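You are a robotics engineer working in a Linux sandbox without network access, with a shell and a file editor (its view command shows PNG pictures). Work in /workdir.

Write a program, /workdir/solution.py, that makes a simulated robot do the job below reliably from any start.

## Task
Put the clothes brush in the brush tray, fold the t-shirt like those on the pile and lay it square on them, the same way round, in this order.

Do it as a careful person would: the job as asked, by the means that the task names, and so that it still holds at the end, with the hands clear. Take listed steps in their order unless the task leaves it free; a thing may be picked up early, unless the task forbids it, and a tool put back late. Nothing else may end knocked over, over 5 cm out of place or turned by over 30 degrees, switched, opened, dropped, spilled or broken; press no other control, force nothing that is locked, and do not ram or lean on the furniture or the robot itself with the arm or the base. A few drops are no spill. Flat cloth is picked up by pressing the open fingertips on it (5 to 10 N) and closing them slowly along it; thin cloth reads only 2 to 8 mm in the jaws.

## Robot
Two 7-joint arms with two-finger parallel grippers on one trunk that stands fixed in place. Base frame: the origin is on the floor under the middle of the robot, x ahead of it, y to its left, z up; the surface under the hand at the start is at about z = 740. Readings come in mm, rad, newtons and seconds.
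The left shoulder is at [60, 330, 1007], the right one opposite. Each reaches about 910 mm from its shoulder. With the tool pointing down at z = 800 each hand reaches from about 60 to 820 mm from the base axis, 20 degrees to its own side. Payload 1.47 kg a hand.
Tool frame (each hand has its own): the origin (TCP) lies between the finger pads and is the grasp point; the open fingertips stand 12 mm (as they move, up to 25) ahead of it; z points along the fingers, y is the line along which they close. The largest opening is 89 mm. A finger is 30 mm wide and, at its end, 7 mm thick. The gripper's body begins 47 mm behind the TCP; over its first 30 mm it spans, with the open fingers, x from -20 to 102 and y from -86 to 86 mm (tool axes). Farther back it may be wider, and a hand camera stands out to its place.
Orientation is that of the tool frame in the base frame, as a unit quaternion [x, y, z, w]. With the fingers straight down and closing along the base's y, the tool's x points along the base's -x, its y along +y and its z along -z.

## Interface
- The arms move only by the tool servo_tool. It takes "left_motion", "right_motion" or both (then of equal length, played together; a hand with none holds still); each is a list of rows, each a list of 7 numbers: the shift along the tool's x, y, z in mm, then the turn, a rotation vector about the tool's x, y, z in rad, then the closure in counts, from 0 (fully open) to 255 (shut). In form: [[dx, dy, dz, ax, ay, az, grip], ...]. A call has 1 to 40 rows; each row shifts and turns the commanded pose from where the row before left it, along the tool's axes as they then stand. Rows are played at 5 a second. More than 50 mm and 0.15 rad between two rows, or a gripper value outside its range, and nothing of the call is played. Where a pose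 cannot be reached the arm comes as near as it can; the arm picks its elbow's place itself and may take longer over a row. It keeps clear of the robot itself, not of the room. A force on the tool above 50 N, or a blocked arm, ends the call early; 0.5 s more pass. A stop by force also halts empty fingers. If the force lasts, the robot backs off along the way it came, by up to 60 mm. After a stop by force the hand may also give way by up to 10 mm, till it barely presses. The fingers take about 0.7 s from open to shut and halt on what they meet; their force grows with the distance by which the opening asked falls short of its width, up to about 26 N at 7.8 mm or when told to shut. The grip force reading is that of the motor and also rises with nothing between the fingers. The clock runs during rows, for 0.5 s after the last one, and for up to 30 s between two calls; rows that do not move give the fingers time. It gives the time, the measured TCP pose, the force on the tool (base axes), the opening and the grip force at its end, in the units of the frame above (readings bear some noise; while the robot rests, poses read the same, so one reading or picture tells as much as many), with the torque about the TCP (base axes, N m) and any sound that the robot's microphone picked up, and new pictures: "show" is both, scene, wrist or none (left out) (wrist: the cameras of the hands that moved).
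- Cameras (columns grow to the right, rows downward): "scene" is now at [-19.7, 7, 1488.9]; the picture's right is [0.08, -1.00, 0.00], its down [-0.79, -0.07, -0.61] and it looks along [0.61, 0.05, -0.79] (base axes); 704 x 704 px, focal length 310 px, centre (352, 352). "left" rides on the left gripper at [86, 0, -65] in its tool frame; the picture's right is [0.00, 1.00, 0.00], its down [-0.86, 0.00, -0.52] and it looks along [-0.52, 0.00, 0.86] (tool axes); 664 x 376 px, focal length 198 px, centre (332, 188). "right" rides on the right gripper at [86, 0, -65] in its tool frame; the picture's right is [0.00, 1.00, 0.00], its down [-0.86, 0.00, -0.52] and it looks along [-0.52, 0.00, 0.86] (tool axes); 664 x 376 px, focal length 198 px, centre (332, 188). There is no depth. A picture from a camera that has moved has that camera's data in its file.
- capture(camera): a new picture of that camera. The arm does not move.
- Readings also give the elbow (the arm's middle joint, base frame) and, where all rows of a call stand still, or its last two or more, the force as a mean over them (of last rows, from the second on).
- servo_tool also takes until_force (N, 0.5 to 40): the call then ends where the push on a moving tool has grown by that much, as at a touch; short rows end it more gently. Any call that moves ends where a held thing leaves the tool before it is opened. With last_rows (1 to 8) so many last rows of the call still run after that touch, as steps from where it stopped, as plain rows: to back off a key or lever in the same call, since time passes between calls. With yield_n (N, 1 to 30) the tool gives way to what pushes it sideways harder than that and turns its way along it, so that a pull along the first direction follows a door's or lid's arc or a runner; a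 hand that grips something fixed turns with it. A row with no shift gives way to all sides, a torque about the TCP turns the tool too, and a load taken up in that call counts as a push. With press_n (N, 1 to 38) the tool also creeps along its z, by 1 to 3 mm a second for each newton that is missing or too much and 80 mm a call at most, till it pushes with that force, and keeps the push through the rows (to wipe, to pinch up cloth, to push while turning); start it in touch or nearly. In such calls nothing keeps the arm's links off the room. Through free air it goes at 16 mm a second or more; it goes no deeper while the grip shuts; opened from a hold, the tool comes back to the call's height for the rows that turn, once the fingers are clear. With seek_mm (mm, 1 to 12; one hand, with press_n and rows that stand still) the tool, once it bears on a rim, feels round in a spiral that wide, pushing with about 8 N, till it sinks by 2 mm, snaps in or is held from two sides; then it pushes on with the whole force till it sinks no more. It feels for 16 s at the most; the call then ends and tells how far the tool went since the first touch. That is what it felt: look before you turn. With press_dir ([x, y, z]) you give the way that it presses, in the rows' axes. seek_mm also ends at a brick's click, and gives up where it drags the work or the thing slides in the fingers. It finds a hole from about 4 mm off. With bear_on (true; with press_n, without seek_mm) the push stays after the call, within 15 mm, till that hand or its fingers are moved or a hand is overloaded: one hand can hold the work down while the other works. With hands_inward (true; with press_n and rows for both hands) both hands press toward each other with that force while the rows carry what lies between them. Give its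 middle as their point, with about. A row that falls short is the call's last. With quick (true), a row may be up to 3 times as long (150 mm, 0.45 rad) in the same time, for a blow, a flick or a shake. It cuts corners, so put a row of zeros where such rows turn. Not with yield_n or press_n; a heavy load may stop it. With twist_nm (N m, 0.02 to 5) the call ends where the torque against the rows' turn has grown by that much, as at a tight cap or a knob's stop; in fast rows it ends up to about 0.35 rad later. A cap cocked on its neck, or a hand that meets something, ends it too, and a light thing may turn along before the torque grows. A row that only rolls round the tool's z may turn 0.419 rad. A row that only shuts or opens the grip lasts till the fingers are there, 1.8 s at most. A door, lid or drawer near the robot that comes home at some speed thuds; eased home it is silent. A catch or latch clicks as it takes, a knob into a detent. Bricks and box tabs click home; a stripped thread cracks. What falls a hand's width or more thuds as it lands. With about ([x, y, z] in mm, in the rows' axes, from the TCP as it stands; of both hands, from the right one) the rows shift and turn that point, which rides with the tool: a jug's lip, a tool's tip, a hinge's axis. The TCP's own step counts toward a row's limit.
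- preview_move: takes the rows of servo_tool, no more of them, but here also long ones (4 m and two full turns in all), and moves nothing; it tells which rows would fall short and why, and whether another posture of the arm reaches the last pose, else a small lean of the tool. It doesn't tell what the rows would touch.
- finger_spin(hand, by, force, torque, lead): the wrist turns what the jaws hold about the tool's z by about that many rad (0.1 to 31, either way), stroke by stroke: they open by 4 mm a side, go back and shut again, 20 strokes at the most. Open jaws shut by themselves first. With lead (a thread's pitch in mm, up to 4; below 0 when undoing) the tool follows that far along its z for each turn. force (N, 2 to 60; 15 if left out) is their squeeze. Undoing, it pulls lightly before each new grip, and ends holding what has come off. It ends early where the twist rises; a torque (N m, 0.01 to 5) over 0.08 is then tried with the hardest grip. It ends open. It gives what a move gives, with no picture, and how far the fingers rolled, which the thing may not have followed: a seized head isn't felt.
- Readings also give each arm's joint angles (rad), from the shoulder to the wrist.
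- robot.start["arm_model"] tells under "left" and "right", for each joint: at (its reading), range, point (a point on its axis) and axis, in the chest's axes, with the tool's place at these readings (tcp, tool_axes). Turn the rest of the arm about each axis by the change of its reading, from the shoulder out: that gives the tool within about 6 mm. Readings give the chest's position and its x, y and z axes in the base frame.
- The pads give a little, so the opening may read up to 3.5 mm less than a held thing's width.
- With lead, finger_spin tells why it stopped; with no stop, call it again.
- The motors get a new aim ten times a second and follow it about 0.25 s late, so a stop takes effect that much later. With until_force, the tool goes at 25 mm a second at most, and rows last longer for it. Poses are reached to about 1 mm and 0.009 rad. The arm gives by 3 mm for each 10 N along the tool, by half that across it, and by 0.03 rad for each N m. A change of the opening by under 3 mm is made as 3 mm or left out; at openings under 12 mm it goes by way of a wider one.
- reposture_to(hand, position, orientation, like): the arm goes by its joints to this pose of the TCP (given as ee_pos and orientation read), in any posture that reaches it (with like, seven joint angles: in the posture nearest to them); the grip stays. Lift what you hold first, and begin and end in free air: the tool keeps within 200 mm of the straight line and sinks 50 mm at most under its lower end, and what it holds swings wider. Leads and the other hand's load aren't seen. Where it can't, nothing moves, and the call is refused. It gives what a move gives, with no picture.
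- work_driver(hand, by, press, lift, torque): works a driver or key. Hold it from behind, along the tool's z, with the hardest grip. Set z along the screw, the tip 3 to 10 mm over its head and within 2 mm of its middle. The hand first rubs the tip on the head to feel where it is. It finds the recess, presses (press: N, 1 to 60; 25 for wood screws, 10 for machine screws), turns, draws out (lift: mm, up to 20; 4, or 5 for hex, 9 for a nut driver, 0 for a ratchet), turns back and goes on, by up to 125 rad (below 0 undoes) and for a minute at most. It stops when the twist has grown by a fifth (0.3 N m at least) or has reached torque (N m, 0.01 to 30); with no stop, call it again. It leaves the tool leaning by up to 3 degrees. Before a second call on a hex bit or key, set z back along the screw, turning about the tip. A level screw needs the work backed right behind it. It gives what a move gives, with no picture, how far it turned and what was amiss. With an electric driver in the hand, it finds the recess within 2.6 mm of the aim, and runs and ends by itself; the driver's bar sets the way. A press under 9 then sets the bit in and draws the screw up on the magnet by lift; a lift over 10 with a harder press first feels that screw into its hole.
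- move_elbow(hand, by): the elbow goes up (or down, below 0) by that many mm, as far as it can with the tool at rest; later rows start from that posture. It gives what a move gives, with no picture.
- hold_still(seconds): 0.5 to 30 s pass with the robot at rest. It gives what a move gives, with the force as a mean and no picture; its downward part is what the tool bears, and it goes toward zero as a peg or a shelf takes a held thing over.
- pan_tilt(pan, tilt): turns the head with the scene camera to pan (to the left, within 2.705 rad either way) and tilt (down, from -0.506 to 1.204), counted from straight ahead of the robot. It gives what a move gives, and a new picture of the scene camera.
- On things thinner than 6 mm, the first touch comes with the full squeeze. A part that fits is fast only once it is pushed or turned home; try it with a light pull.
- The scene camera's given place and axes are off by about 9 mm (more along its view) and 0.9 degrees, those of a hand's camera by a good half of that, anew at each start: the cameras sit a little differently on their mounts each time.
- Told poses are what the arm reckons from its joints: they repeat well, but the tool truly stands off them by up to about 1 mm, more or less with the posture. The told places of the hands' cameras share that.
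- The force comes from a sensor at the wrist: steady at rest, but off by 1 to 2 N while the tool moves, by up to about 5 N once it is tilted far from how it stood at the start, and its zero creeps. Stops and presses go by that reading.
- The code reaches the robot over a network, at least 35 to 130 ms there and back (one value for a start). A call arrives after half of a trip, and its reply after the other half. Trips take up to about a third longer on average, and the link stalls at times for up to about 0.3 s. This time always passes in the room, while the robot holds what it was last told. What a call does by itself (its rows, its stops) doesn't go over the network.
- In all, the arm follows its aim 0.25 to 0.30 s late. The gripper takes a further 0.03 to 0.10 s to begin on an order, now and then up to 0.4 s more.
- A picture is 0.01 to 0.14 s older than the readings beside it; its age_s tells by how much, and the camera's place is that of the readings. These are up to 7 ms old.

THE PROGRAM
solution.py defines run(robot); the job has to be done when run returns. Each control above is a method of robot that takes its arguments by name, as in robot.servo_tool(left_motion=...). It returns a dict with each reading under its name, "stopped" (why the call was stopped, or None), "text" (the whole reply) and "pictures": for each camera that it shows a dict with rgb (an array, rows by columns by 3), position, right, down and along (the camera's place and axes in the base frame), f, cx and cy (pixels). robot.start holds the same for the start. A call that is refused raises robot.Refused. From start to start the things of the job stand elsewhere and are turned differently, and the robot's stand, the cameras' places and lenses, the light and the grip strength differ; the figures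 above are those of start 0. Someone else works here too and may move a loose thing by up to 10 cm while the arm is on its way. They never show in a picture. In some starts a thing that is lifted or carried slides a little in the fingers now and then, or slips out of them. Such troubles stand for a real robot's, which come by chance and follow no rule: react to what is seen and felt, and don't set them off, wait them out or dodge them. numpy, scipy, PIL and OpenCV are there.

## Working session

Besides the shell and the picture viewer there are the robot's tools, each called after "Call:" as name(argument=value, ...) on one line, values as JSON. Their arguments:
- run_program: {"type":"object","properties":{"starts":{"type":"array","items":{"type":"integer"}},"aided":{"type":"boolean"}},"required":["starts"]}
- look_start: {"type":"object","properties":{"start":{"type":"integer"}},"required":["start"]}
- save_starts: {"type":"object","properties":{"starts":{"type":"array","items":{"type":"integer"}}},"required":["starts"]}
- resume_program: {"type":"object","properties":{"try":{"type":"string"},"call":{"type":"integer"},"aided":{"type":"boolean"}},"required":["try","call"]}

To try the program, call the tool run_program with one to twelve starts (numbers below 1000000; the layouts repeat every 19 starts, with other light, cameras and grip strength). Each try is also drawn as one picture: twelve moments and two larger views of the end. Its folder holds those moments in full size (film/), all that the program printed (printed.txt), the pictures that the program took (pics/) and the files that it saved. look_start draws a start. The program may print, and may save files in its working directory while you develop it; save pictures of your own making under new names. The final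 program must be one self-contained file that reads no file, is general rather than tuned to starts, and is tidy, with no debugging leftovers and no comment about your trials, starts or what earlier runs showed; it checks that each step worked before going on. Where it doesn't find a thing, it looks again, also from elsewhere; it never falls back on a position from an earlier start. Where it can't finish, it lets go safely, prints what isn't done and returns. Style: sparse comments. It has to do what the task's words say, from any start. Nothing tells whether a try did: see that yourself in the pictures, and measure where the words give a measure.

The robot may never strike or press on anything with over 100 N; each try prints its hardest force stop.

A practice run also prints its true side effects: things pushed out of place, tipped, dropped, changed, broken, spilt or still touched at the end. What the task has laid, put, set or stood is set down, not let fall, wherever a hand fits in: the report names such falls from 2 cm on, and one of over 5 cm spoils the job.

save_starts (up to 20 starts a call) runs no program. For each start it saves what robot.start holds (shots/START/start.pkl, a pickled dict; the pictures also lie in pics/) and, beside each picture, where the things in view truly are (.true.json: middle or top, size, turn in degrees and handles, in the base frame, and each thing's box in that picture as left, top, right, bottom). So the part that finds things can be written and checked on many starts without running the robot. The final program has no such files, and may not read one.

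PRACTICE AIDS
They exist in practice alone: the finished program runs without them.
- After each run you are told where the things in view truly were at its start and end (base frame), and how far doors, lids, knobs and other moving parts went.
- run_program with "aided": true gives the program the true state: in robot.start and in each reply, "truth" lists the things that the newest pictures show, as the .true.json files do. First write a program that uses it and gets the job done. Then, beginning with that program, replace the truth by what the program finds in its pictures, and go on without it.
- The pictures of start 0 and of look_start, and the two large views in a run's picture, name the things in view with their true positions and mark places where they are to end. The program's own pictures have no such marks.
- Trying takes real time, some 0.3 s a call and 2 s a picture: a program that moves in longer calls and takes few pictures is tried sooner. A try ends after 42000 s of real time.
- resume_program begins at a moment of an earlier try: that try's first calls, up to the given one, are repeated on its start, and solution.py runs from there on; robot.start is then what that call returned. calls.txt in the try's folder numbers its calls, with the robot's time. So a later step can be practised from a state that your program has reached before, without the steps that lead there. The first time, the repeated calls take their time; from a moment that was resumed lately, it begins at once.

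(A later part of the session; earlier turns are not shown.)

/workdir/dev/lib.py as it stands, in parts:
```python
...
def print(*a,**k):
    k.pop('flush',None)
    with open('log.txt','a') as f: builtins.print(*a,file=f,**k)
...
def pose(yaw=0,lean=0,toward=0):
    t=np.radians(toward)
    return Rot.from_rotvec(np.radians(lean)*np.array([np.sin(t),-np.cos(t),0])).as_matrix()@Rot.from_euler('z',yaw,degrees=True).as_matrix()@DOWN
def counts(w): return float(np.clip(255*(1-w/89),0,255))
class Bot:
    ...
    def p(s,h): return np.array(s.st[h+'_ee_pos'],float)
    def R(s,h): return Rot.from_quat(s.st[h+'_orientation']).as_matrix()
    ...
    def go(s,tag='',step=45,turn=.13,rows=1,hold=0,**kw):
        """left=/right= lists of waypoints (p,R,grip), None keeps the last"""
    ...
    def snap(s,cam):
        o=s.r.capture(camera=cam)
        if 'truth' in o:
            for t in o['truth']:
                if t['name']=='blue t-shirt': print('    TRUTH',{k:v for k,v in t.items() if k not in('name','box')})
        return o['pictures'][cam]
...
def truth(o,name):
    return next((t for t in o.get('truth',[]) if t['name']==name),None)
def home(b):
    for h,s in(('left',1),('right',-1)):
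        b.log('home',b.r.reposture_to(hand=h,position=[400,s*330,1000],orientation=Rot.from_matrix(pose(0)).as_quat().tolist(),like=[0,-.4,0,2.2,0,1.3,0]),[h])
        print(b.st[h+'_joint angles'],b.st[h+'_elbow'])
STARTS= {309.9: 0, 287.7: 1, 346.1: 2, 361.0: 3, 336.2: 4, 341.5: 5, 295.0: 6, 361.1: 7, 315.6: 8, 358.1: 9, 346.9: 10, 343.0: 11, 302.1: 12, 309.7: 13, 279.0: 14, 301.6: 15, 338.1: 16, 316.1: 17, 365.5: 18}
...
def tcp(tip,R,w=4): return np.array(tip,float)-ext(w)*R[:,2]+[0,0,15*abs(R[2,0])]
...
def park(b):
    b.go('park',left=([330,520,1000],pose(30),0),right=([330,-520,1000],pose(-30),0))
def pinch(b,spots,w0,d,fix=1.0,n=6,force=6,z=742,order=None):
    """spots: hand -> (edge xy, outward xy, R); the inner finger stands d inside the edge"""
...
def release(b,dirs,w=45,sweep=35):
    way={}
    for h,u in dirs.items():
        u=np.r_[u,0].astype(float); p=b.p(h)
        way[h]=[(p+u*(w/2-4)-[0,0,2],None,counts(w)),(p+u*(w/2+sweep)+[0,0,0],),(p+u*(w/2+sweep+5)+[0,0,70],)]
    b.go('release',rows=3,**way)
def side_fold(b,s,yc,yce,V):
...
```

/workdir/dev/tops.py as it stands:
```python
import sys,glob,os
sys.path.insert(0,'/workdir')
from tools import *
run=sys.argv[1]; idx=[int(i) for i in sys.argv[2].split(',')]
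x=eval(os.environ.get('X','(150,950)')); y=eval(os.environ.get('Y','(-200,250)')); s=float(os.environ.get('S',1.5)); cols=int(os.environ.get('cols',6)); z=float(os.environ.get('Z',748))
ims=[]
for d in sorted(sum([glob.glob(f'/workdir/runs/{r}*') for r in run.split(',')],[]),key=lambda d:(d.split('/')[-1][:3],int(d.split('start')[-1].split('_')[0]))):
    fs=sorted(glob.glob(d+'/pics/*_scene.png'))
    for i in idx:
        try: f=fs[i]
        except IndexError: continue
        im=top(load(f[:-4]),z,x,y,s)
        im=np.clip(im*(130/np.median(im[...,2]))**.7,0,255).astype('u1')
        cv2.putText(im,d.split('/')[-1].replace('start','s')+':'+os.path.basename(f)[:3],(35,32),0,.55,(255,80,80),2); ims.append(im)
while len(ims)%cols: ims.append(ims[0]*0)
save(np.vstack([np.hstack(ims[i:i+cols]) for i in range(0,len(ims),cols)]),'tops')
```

```bash
cd /workdir; cat >> dev/lib.py <<'E'
def unit(deg): return np.array([np.cos(np.radians(deg)),np.sin(np.radians(deg))])
def ori(frame,hd,pitch=0,side=0):
    """heading hd relative to frame; fingers lean by pitch toward frame dir and by side toward its left"""
    return Rot.from_euler('z',frame,degrees=True).as_matrix()@Rot.from_euler('y',-pitch,degrees=True).as_matrix()@Rot.from_euler('x',side,degrees=True).as_matrix()@pose(hd)
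def shirt(b):
    t=truth(b.r.capture(camera='scene'),'blue t-shirt'); print('    TRUTH',t); return t
def hem_fold(b,V):
    t=shirt(b); C=np.array(t['corners'])[:,:2]; C=C[np.argsort(C[:,0])][:2]; m=C.mean(0)
    d=V.get('hd',35); v=V.get('hv',95)
    b.go('clear',left=([330,m[1]+200,900],pose(80)),right=([330,m[1]-200,900],pose(-80)))
    sp={h:([m[0],m[1]+s*v],[-1,0],pose(90*s)) for h,s in(('left',1),('right',-1))}
    pinch(b,sp,V.get('hw',55),d,z=745)
    b.snap('left'); b.snap('right')
    b.go('lift',step=35,**{h:(tcp([m[0]+d+10,sp[h][0][1],742+350],b.R(h)),) for h in sp})
    b.snap('left'); t=shirt(b)
    neck=np.array(t['neck'][:2]); end=neck[0]-10-d; L=335-d; dy=neck[1]-m[1]
    way={h:[] for h in sp}
    for a in np.linspace(np.pi/2,np.pi,6):
        for h in sp:
            z=742+.95*L*(.45*np.sin(a)+.55*(1-abs(np.cos(a))))+22*a/np.pi
            way[h].append((tcp([end-L-L*np.cos(a),sp[h][0][1]+dy,z],b.R(h)),))
    b.go('arc',step=40,**way)
    b.snap('left'); b.snap('right')
    release(b,{h:[1,0] for h in sp})
    park(b); return shirt(b)
def frame(t):
    C=np.array(t['corners'])[:,:2]; n=np.array(t['neck'][:2])
    C=C[np.argsort(-np.linalg.norm(C-n,axis=1))][:2]; F=C.mean(0)
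    e=C[0]-C[1]; a=np.array([-e[1],e[0]])/np.linalg.norm(e); a*=np.sign(a@(n-F))
    return F,np.degrees(np.arctan2(a[1],a[0])),(n-F)@a+22
def turn(b,t,V):
    F,ang,L=frame(t); a=unit(ang); bb=unit(ang+90); c=F+a*L/2; th=V['theta']; c2=np.array([470,130.])
    if V['turn']=='press':
        rel={'left':(115,70),'right':(-130,-70)}; w=V.get('tw',60)
        b.go('over',**{h:(tcp([*(c+a*u+bb*v),790],pose(0),w),pose(ang-60),counts(w)) for h,(u,v) in rel.items()})
        b.go('down',step=15,**{h:(b.p(h)-[0,0,33],) for h in rel})
        b.go('press',rows=5,press_n=V['tf'],**{h:(None,) for h in rel}); kw=dict(press_n=V['tf']); h0={h:-60 for h in rel}
    else:
        pinch(b,{'left':(c+a*(L/2-35)+bb*95,a,pose(ang-90)),'right':(F-bb*70,-a,pose(ang-90))},70,45,z=750)
        b.go('up',**{h:(b.p(h)+[0,0,12],) for h in('left','right')}); kw={}; h0={h:-90 for h in('left','right')}
    b.snap('left'); b.snap('right')
    P={h:b.p(h) for h in h0}; way={h:[] for h in h0}
    for f in np.linspace(0,1,21)[1:]:
        Q=Rot.from_euler('z',th*f,degrees=True).as_matrix(); g=min(1,f*2.5)
        for h in h0: way[h].append((np.r_[c+(c2-c)*g,0]+Q@(P[h]-np.r_[c,0]),pose(ang+h0[h]+th*f)))
    b.go('turn',**way,**kw)
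    b.snap('left'); b.snap('right')
    if V['turn']=='press': b.go('up',**{h:(b.p(h)+[0,0,90],) for h in h0})
    else: release(b,{'left':unit(ang+th),'right':-unit(ang+th)},sweep=20)
    park(b); return shirt(b)
def transfer(b,t,pile,V):
    F,ang,L=frame(t); n=(ang+180+270)%360-270; d=V.get('fd',40); one=V['turn']=='one'
    if one: hands={'right':(0,90,0)}
    else: hands={'left':(110,-90,-25),'right':(-105,90,10)}
    if one: n=(ang+180+270)%360-270; b.go('pre',right=([400,-100,900],pose(-20)))
    if one: n=ang+180; hands={'right':(0,-90,0)}
    else: b.go('pre',left=([*(F+unit(n+90)*170),950],ori(n*.8,-90)),right=([*(F-unit(n+90)*170),950],ori(n,90)))
    pinch(b,{h:(F+unit(n+90)*v,unit(n),ori(n,hd,0,sd)) for h,(v,hd,sd) in hands.items()},d+25,d,z=748)
    for h in hands: b.snap(h)
    H=L-d; G=F-unit(n)*d; top=779
    def at(G,z,n,pitch): return {h:(tcp([*(G+unit(n+90)*v),z],ori(n,hd,pitch[h=='right'],sd)),ori(n,hd,pitch[h=='right'],sd)) for h,(v,hd,sd) in hands.items()}
    pl=np.array(pile['centre'][:2]); pa=pile['yaw']+90
    E=pl-unit(pa)*(186-d); over=V.get('over',0)
    G1=G-unit(n)*(H*.5); zh=top+H+15
    W=[at(G-unit(n)*H*.25,742+H*.45,n,(0,0)),at(G1,742+H*.9,n,(0,0)),at(G1,zh,n,(0,0))]
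    b.go('lift',step=35,**{h:[w[h] for w in W] for h in hands}); shirt(b)
    G2=E+unit(pa)*(H+over)
    W=[at(G1+(G2-G1)*f,zh,n+(pa-n)*min(1,f*1.25),(35*f,10*f)) for f in np.linspace(0,1,21)[1:]]
    b.go('carry',hold=3,**{h:[w[h] for w in W] for h in hands}); shirt(b)
    for h in hands: b.snap(h)
    W=[at(E+unit(pa)*(H+over)*f,top+16+(zh-top-16)*(f**1.15),pa,(35*f-10*(1-f),10*f-20*(1-f))) for f in np.linspace(1,0,15)[1:]]
    b.go('lay',**{h:[w[h] for w in W] for h in hands}); shirt(b)
    for h in hands: b.snap(h)
    release(b,{h:-unit(pa) for h in hands},sweep=V.get('fsweep',25))
    b.go('away',**{h:(b.p(h)+[120,0,100],) for h in hands})
    if not one: b.go('away',left=([400,100,1000],pose(-30)))
    b.go('away',left=([400,330,1000],pose(0)),right=([450,-100,1000],pose(0)))
    b.go('park',right=([420,150,1000],pose(30),0),left=([330,520,1000],pose(0),0))
    b.r.pan_tilt(pan=-.6,tilt=1.0)
    return shirt(b)
E
cat > dev/e5.py <<'E'
VAR={0:dict(turn='one',fd=35,over=40),1:dict(turn='one',fd=50,over=40,hd=45,hw=65),2:dict(turn='one',fd=65,over=60),
     3:dict(turn='press',theta=120,tf=3),4:dict(turn='press',theta=120,tf=6,hd=45,hw=65),7:dict(turn='press',theta=135,tf=2,tw=85,fd=50),
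     8:dict(turn='press',theta=120,tf=4,tw=20,fd=32),10:dict(turn='press',theta=135,tf=4,hv=110),
     13:dict(turn='pinch',theta=120),15:dict(turn='pinch',theta=120,hd=28,hw=50,fd=50),11:dict(turn='pinch',theta=135,hv=80),18:dict(turn='pinch',theta=110,fd=32)}
def run(robot):
    S=STARTS[round(robot.start['pictures']['scene']['f'],1)]; V=VAR[S]; print(S,V,time.time())
    b=Bot(robot); yc=truth(robot.start,'blue t-shirt')['centre'][1]
    pile=max((t for t in robot.start['truth'] if t['name'].startswith('folded')),key=lambda t:t['centre'][2])
    home(b)
    yce=max(20,yc-170); W=dict(w0=60,d=32,allow=14)
    side_fold(b,-1,yc,yce,W)
    y2=shirt(b)['own_corners'][1][1]-249
    side_fold(b,1,y2,y2,W)
    t=hem_fold(b,V)
    if V['turn']!='one': t=turn(b,t,V)
    transfer(b,t,pile,V)
E
cat dev/lib.py dev/e5.py > solution.py; python3 -c "import solution"
```

```text
(no output)
```

Call:
run_program(starts=[0,1,2,3,4,7,8,10,11,13,15,18], aided=true)

```text
start 0: the program ran to its end; ended at 120 s after 68 calls; force stops 0; side effects: none; picture: runs/007_start0/film.png
truly, at the start (base frame, mm): clothes brush middle [340.0, 405.0, 756.0], turned -20.0 degrees; brush tray top [703.0, -500.0, 744.0], turned -79.0 degrees; blue t-shirt middle [565.0, 70.0, 742.0], its own corners (two of the hem, then the upper outer ends) [[198.0, -179.0, 742.0], [198.0, 319.0, 742.0], [748.0, 432.0, 741.0], [747.0, -292.0, 741.0]], the middle of its top edge [878.0, 70.0, 742.0], 100% lying open; folded blue t-shirt middle [391.0, -422.0, 769.0], turned -89.0 degrees; folded blue t-shirt middle [397.0, -418.0, 749.0], turned -91.0 degrees
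truly, at the end (base frame, mm): clothes brush middle [340.0, 405.0, 756.0], turned -20.0 degrees; blue t-shirt middle [403.0, -422.0, 805.0], its own corners (two of the hem, then the upper outer ends) [[461.0, -332.0, 781.0], [500.0, -400.0, 787.0], [499.0, -367.0, 804.0], [496.0, -473.0, 790.0]], the middle of its top edge [529.0, -414.0, 781.0], 19% lying open

start 1: the program ran to its end; ended at 119 s after 68 calls; force stops 0; side effects: none; picture: runs/007_start1/film.png
truly, at the start (base frame, mm): clothes brush middle [485.0, 525.0, 756.0], turned 12.0 degrees; brush tray top [700.0, -373.0, 744.0], turned -84.0 degrees; blue t-shirt middle [565.0, 120.0, 742.0], its own corners (two of the hem, then the upper outer ends) [[198.0, -129.0, 742.0], [198.0, 369.0, 742.0], [748.0, 482.0, 741.0], [747.0, -242.0, 741.0]], the middle of its top edge [878.0, 120.0, 742.0], 100% lying open; folded blue t-shirt middle [390.0, -369.0, 769.0], turned -89.0 degrees; folded blue t-shirt middle [396.0, -365.0, 749.0], turned -92.0 degrees; brush tray middle [700.0, -373.0, 752.0], turned -84.0 degrees
truly, at the end (base frame, mm): clothes brush middle [485.0, 525.0, 756.0], turned 12.0 degrees; brush tray top [700.0, -374.0, 744.0], turned -84.0 degrees; blue t-shirt middle [364.0, -369.0, 799.0], its own corners (two of the hem, then the upper outer ends) [[515.0, -324.0, 790.0], [510.0, -379.0, 798.0], [403.0, -321.0, 812.0], [424.0, -400.0, 816.0]], the middle of its top edge [514.0, -351.0, 791.0], 20% lying open

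start 2: the program ran to its end; ended at 129 s after 68 calls; force stops 0; side effects: none; picture: runs/007_start2/film.png
truly, at the start (base frame, mm): clothes brush middle [437.0, 474.0, 756.0], turned 0.0 degrees; brush tray top [742.0, -330.0, 744.0], turned -100.0 degrees; blue t-shirt middle [565.0, 170.0, 742.0], its own corners (two of the hem, then the upper outer ends) [[198.0, -79.0, 742.0], [198.0, 419.0, 742.0], [748.0, 532.0, 741.0], [747.0, -192.0, 741.0]], the middle of its top edge [878.0, 170.0, 742.0], 100% lying open; folded blue t-shirt middle [393.0, -332.0, 769.0], turned -87.0 degrees; folded blue t-shirt middle [397.0, -325.0, 749.0], turned -90.0 degrees
truly, at the end (base frame, mm): clothes brush middle [437.0, 474.0, 756.0], turned 0.0 degrees; brush tray top [742.0, -331.0, 744.0], turned -99.0 degrees; blue t-shirt middle [371.0, -340.0, 799.0], its own corners (two of the hem, then the upper outer ends) [[529.0, -290.0, 789.0], [516.0, -384.0, 781.0], [409.0, -293.0, 794.0], [418.0, -386.0, 807.0]], the middle of its top edge [524.0, -367.0, 785.0], 21% lying open

start 3: the program ran to its end; ended at 143 s after 83 calls; force stops 0; side effects: none; picture: runs/007_start3/film.png
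truly, at the start (base frame, mm): clothes brush middle [351.0, 616.0, 756.0], turned 147.0 degrees; brush tray top [742.0, -282.0, 744.0], turned -53.0 degrees; blue t-shirt middle [565.0, 220.0, 742.0], its own corners (two of the hem, then the upper outer ends) [[198.0, -29.0, 742.0], [198.0, 469.0, 742.0], [748.0, 582.0, 741.0], [747.0, -142.0, 741.0]], the middle of its top edge [878.0, 220.0, 742.0], 100% lying open; folded blue t-shirt middle [391.0, -272.0, 769.0], turned -89.0 degrees; folded blue t-shirt middle [397.0, -268.0, 749.0], turned -91.0 degrees
truly, at the end (base frame, mm): blue t-shirt middle [357.0, -288.0, 795.0], its own corners (two of the hem, then the upper outer ends) [[507.0, -172.0, 791.0], [485.0, -368.0, 803.0], [426.0, -260.0, 792.0], [464.0, -312.0, 804.0]], the middle of its top edge [490.0, -327.0, 782.0], 26% lying open

start 4: the program ran to its end; ended at 144 s after 83 calls; force stops 0; side effects: none; picture: runs/007_start4/film.png
truly, at the start (base frame, mm): clothes brush middle [405.0, 485.0, 756.0], turned 151.0 degrees; brush tray top [740.0, -472.0, 744.0], turned -86.0 degrees; blue t-shirt middle [565.0, 70.0, 742.0], its own corners (two of the hem, then the upper outer ends) [[198.0, -179.0, 742.0], [198.0, 319.0, 742.0], [748.0, 432.0, 741.0], [747.0, -292.0, 741.0]], the middle of its top edge [878.0, 70.0, 742.0], 100% lying open; folded blue t-shirt middle [389.0, -421.0, 769.0], turned -90.0 degrees; folded blue t-shirt middle [394.0, -418.0, 749.0], turned -93.0 degrees
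truly, at the end (base frame, mm): clothes brush middle [405.0, 485.0, 756.0], turned 151.0 degrees; brush tray top [740.0, -472.0, 744.0], turned -86.0 degrees; blue t-shirt middle [366.0, -427.0, 794.0], its own corners (two of the hem, then the upper outer ends) [[514.0, -346.0, 785.0], [510.0, -530.0, 782.0], [431.0, -403.0, 793.0], [468.0, -423.0, 806.0]], the middle of its top edge [547.0, -451.0, 781.0], 28% lying open

start 7: the program ran to its end; ended at 148 s after 83 calls; force stops 0; side effects: none; picture: runs/007_start7/film.png
truly, at the start (base frame, mm): clothes brush middle [429.0, 494.0, 756.0], turned 49.0 degrees; brush tray top [687.0, -448.0, 744.0], turned -90.0 degrees; blue t-shirt middle [565.0, 70.0, 742.0], its own corners (two of the hem, then the upper outer ends) [[198.0, -179.0, 742.0], [198.0, 319.0, 742.0], [748.0, 432.0, 741.0], [747.0, -292.0, 741.0]], the middle of its top edge [878.0, 70.0, 742.0], 100% lying open; folded blue t-shirt middle [391.0, -422.0, 769.0], turned -89.0 degrees; folded blue t-shirt middle [397.0, -418.0, 749.0], turned -91.0 degrees
truly, at the end (base frame, mm): clothes brush middle [429.0, 494.0, 756.0], turned 49.0 degrees; blue t-shirt middle [363.0, -439.0, 796.0], its own corners (two of the hem, then the upper outer ends) [[505.0, -350.0, 782.0], [478.0, -556.0, 794.0], [423.0, -411.0, 791.0], [464.0, -400.0, 807.0]], the middle of its top edge [547.0, -461.0, 782.0], 29% lying open

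start 8: the program ran to its end; ended at 146 s after 83 calls; force stops 0; side effects: none; picture: runs/007_start8/film.png
truly, at the start (base frame, mm): clothes brush middle [552.0, 560.0, 756.0], turned 1.0 degrees; brush tray top [772.0, -346.0, 744.0], turned -126.0 degrees; blue t-shirt middle [565.0, 170.0, 742.0], its own corners (two of the hem, then the upper outer ends) [[198.0, -79.0, 742.0], [198.0, 419.0, 742.0], [748.0, 532.0, 741.0], [747.0, -192.0, 741.0]], the middle of its top edge [878.0, 170.0, 742.0], 100% lying open; folded blue t-shirt middle [391.0, -322.0, 769.0], turned -89.0 degrees; folded blue t-shirt middle [397.0, -318.0, 749.0], turned -91.0 degrees
truly, at the end (base frame, mm): clothes brush middle [552.0, 560.0, 756.0], turned 1.0 degrees; blue t-shirt middle [362.0, -335.0, 793.0], its own corners (two of the hem, then the upper outer ends) [[497.0, -202.0, 795.0], [487.0, -460.0, 790.0], [414.0, -306.0, 791.0], [478.0, -332.0, 796.0]], the middle of its top edge [546.0, -379.0, 781.0], 30% lying open

start 10: the program ran to its end; ended at 140 s after 83 calls; force stops 0; side effects: none; picture: runs/007_start10/film.png
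truly, at the start (base frame, mm): clothes brush middle [487.0, 500.0, 756.0], turned -23.0 degrees; brush tray top [684.0, -395.0, 744.0], turned -82.0 degrees; blue t-shirt middle [565.0, 120.0, 742.0], its own corners (two of the hem, then the upper outer ends) [[198.0, -129.0, 742.0], [198.0, 369.0, 742.0], [748.0, 482.0, 741.0], [747.0, -242.0, 741.0]], the middle of its top edge [878.0, 120.0, 742.0], 100% lying open; folded blue t-shirt middle [391.0, -372.0, 769.0], turned -89.0 degrees; folded blue t-shirt middle [397.0, -368.0, 749.0], turned -91.0 degrees
truly, at the end (base frame, mm): brush tray top [684.0, -395.0, 744.0], turned -82.0 degrees; blue t-shirt middle [369.0, -381.0, 793.0], its own corners (two of the hem, then the upper outer ends) [[512.0, -255.0, 785.0], [484.0, -474.0, 788.0], [428.0, -376.0, 790.0], [478.0, -385.0, 795.0]], the middle of its top edge [547.0, -416.0, 781.0], 31% lying open

start 11: the program ran to its end; ended at 150 s after 84 calls; force stops 0; side effects: none; picture: runs/007_start11/film.png
truly, at the start (base frame, mm): clothes brush middle [540.0, 541.0, 756.0], turned -121.0 degrees; brush tray top [697.0, -428.0, 744.0], turned -75.0 degrees; blue t-shirt middle [565.0, 70.0, 742.0], its own corners (two of the hem, then the upper outer ends) [[198.0, -179.0, 742.0], [198.0, 319.0, 742.0], [748.0, 432.0, 741.0], [747.0, -292.0, 741.0]], the middle of its top edge [878.0, 70.0, 742.0], 100% lying open; folded blue t-shirt middle [391.0, -422.0, 769.0], turned -89.0 degrees; folded blue t-shirt middle [397.0, -418.0, 749.0], turned -91.0 degrees
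truly, at the end (base frame, mm): blue t-shirt middle [369.0, -425.0, 793.0], its own corners (two of the hem, then the upper outer ends) [[509.0, -316.0, 784.0], [495.0, -541.0, 803.0], [451.0, -429.0, 792.0], [463.0, -430.0, 805.0]], the middle of its top edge [548.0, -441.0, 781.0], 30% lying open

start 13: the program ran to its end; ended at 145 s after 84 calls; force stops 0; side effects: none; picture: runs/007_start13/film.png
truly, at the start (base frame, mm): clothes brush middle [338.0, 502.0, 756.0], turned 176.0 degrees; brush tray top [708.0, -484.0, 744.0], turned -84.0 degrees; blue t-shirt middle [565.0, 70.0, 742.0], its own corners (two of the hem, then the upper outer ends) [[198.0, -179.0, 742.0], [198.0, 319.0, 742.0], [748.0, 432.0, 741.0], [747.0, -292.0, 741.0]], the middle of its top edge [878.0, 70.0, 742.0], 100% lying open; folded blue t-shirt middle [391.0, -422.0, 769.0], turned -89.0 degrees; folded blue t-shirt middle [397.0, -418.0, 749.0], turned -91.0 degrees
truly, at the end (base frame, mm): clothes brush middle [338.0, 502.0, 756.0], turned 176.0 degrees; blue t-shirt middle [358.0, -434.0, 793.0], its own corners (two of the hem, then the upper outer ends) [[506.0, -336.0, 784.0], [487.0, -536.0, 795.0], [456.0, -443.0, 785.0], [433.0, -459.0, 795.0]], the middle of its top edge [530.0, -437.0, 786.0], 28% lying open

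start 15: the program ran to its end; ended at 144 s after 84 calls; force stops 0; side effects: none; picture: runs/007_start15/film.png
truly, at the start (base frame, mm): clothes brush middle [480.0, 621.0, 756.0], turned -11.0 degrees; brush tray top [695.0, -362.0, 744.0], turned -77.0 degrees; blue t-shirt middle [565.0, 170.0, 742.0], its own corners (two of the hem, then the upper outer ends) [[198.0, -79.0, 742.0], [198.0, 419.0, 742.0], [748.0, 532.0, 741.0], [747.0, -192.0, 741.0]], the middle of its top edge [878.0, 170.0, 742.0], 100% lying open; folded blue t-shirt middle [391.0, -322.0, 769.0], turned -89.0 degrees; folded blue t-shirt middle [397.0, -318.0, 749.0], turned -91.0 degrees
truly, at the end (base frame, mm): brush tray top [695.0, -362.0, 744.0], turned -77.0 degrees; blue t-shirt middle [488.0, 120.0, 751.0], its own corners (two of the hem, then the upper outer ends) [[469.0, 294.0, 746.0], [344.0, 220.0, 747.0], [513.0, 190.0, 749.0], [425.0, 142.0, 758.0]], the middle of its top edge [407.0, 275.0, 742.0], 28% lying open

start 18: the program ran to its end; ended at 144 s after 84 calls; force stops 0; side effects: none; picture: runs/007_start18/film.png
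truly, at the start (base frame, mm): clothes brush middle [453.0, 628.0, 756.0], turned -3.0 degrees; brush tray top [717.0, -444.0, 744.0], turned -107.0 degrees; blue t-shirt middle [565.0, 120.0, 742.0], its own corners (two of the hem, then the upper outer ends) [[198.0, -129.0, 742.0], [198.0, 369.0, 742.0], [748.0, 482.0, 741.0], [747.0, -242.0, 741.0]], the middle of its top edge [878.0, 120.0, 742.0], 100% lying open; folded blue t-shirt middle [394.0, -387.0, 769.0], turned -88.0 degrees; folded blue t-shirt middle [398.0, -382.0, 749.0], turned -90.0 degrees
truly, at the end (base frame, mm): blue t-shirt middle [366.0, -395.0, 797.0], its own corners (two of the hem, then the upper outer ends) [[500.0, -288.0, 791.0], [496.0, -437.0, 791.0], [438.0, -407.0, 787.0], [467.0, -422.0, 816.0]], the middle of its top edge [497.0, -413.0, 781.0], 25% lying open
```

```bash
cd /workdir; for s in 0 8; do ls runs/007_start$s/pics/*scene.png | xargs -n1 basename | tr '\n' ' '; echo; done; grep -E "^\[" runs/007_start8/log.txt | tail -32 | cut -c1-50 | tr '\n' ';'; echo; for d in runs/007*; do echo $d; grep -B3 TEXT $d/log.txt | grep -E "^\[|TEXT" | cut -c1-200; done; X='(170,620)' Y='(-620,-100)' S=1.2 Z=795 cols=4 python3 dev/tops.py 007 -1
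```

```text
000_scene.png 014_scene.png 023_scene.png 024_scene.png 041_scene.png 042_scene.png 053_scene.png 060_scene.png 069_scene.png 072_scene.png 075_scene.png 082_scene.png 083_scene.png 
000_scene.png 014_scene.png 023_scene.png 024_scene.png 042_scene.png 043_scene.png 054_scene.png 061_scene.png 075_scene.png 085_scene.png 087_scene.png 091_scene.png 100_scene.png 101_scene.png 
[581s clk 45.8] down stop=None ;[674s clk 48.2] shut stop=None ;[995s clk 52.6] arc stop=None ;[1160s clk 56.0] release stop=None ;[1166s clk 58.8] back stop=None ;[1175s clk 62.4] park stop=None ;[1183s clk 65.4] clear stop=None ;[1186s clk 67.2] over stop=None ;[1206s clk 68.9] down stop=None ;[1340s clk 71.3] shut stop=None ;[1639s clk 74.3] lift stop=None ;[1856s clk 78.5] arc stop=None ;[1953s clk 81.2] release stop=None ;[1962s clk 84.6] park stop=None ;[1971s clk 88.9] over stop=None ;[2032s clk 91.0] down stop=None ;[2134s clk 92.6] press stop=None ;[2438s clk 97.8] turn stop=None ;[2522s clk 99.9] up stop=None ;[2532s clk 104.3] park stop=None ;[2547s clk 110.6] pre stop=None ;[2551s clk 111.8] over stop=None ;[2605s clk 114.2] down stop=None ;[2740s clk 116.6] shut stop=None ;[2948s clk 120.2] lift stop=None ;[3185s clk 125.5] carry stop=None ;[3345s clk 129.3] lay stop=None ;[3441s clk 132.1] release stop=None ;[3444s clk 134.3] away stop=None ;[3450s clk 137.5] away stop=None ;[3458s clk 141.5] away stop=None ;[3462s clk 144.1] park stop=None ;
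runs/007_start0
runs/007_start1
runs/007_start10
runs/007_start11
runs/007_start13
[2638s clk 113.6] over stop=None 
    TEXT ['left hand out of reach, approached as far as the arm can: row 4 (row 4: the arm is stretched; short by 20.0 mm and 0.07 rad)']
runs/007_start15
[2487s clk 112.0] down stop=None 
    TEXT ['left hand out of reach, approached as far as the arm can: row 1 (row 1: the arm is stretched; short by 12.0 mm and 0.0 rad)']
[2554s clk 114.1] shut stop=None 
    TEXT ['left hand out of reach, approached as far as the arm can: row 5 (row 5: joint 4 at its end (1 is at the shoulder); short by 1.0 mm and 0.0 rad)']
runs/007_start18
[2445s clk 109.2] over stop=None 
    TEXT ['left hand out of reach, approached as far as the arm can: row 1 (row 1: the arm is stretched; short by 34.0 mm and 0.122 rad)']
[2847s clk 118.8] lift stop=None 
    TEXT ['left hand out of reach, approached as far as the arm can: row 12 (row 12: the arm is stretched; short by 16.0 mm and 0.0 rad)']
[2919s clk 120.5] carry stop=None 
    TEXT ['left hand out of reach, approached as far as the arm can: row 1 (row 1: the arm is stretched; short by 22.0 mm and 0.035 rad)']
[3341s clk 130.0] release stop=None 
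    TEXT ['left hand out of reach, approached as far as the arm can: row 8 (row 8: the arm would meet the other arm; short by 12.0 mm and 0.0 rad)']
runs/007_start2
runs/007_start3
[2365s clk 111.7] pre stop=None 
    TEXT ['left hand out of reach, approached as far as the arm can: row 24 (row 24: the arm is stretched; short by 8.0 mm and 0.035 rad)']
[2369s clk 113.1] over stop=None 
    TEXT ['left hand out of reach, approached as far as the arm can: row 3 (row 3: the arm is stretched; short by 34.0 mm and 0.14 rad)']
[2848s clk 122.2] lift stop=None 
    TEXT ['left hand out of reach, approached as far as the arm can: row 13 (row 13: the arm is stretched; short by 28.0 mm and 0.0 rad)']
[2913s clk 123.5] carry stop=None 
    TEXT ['left hand out of reach, approached as far as the arm can: row 1 (row 1: the arm is stretched; short by 25.0 mm and 0.052 rad)']
runs/007_start4
[2778s clk 109.2] over stop=None 
    TEXT ['left hand out of reach, approached as far as the arm can: row 1 (row 1: the arm is stretched; short by 33.0 mm and 0.122 rad)']
runs/007_start7
[2716s clk 113.8] over stop=None 
    TEXT ['left hand out of reach, approached as far as the arm can: row 4 (row 4: the arm is stretched; short by 35.0 mm and 0.122 rad)']
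runs/007_start8
[2551s clk 111.8] over stop=None 
    TEXT ['left hand out of reach, approached as far as the arm can: row 3 (row 3: the arm is stretched; short by 34.0 mm and 0.122 rad)']
[2948s clk 120.2] lift stop=None 
    TEXT ['left hand out of reach, approached as far as the arm can: row 13 (row 13: the arm is stretched; short by 18.0 mm and 0.0 rad)']
```

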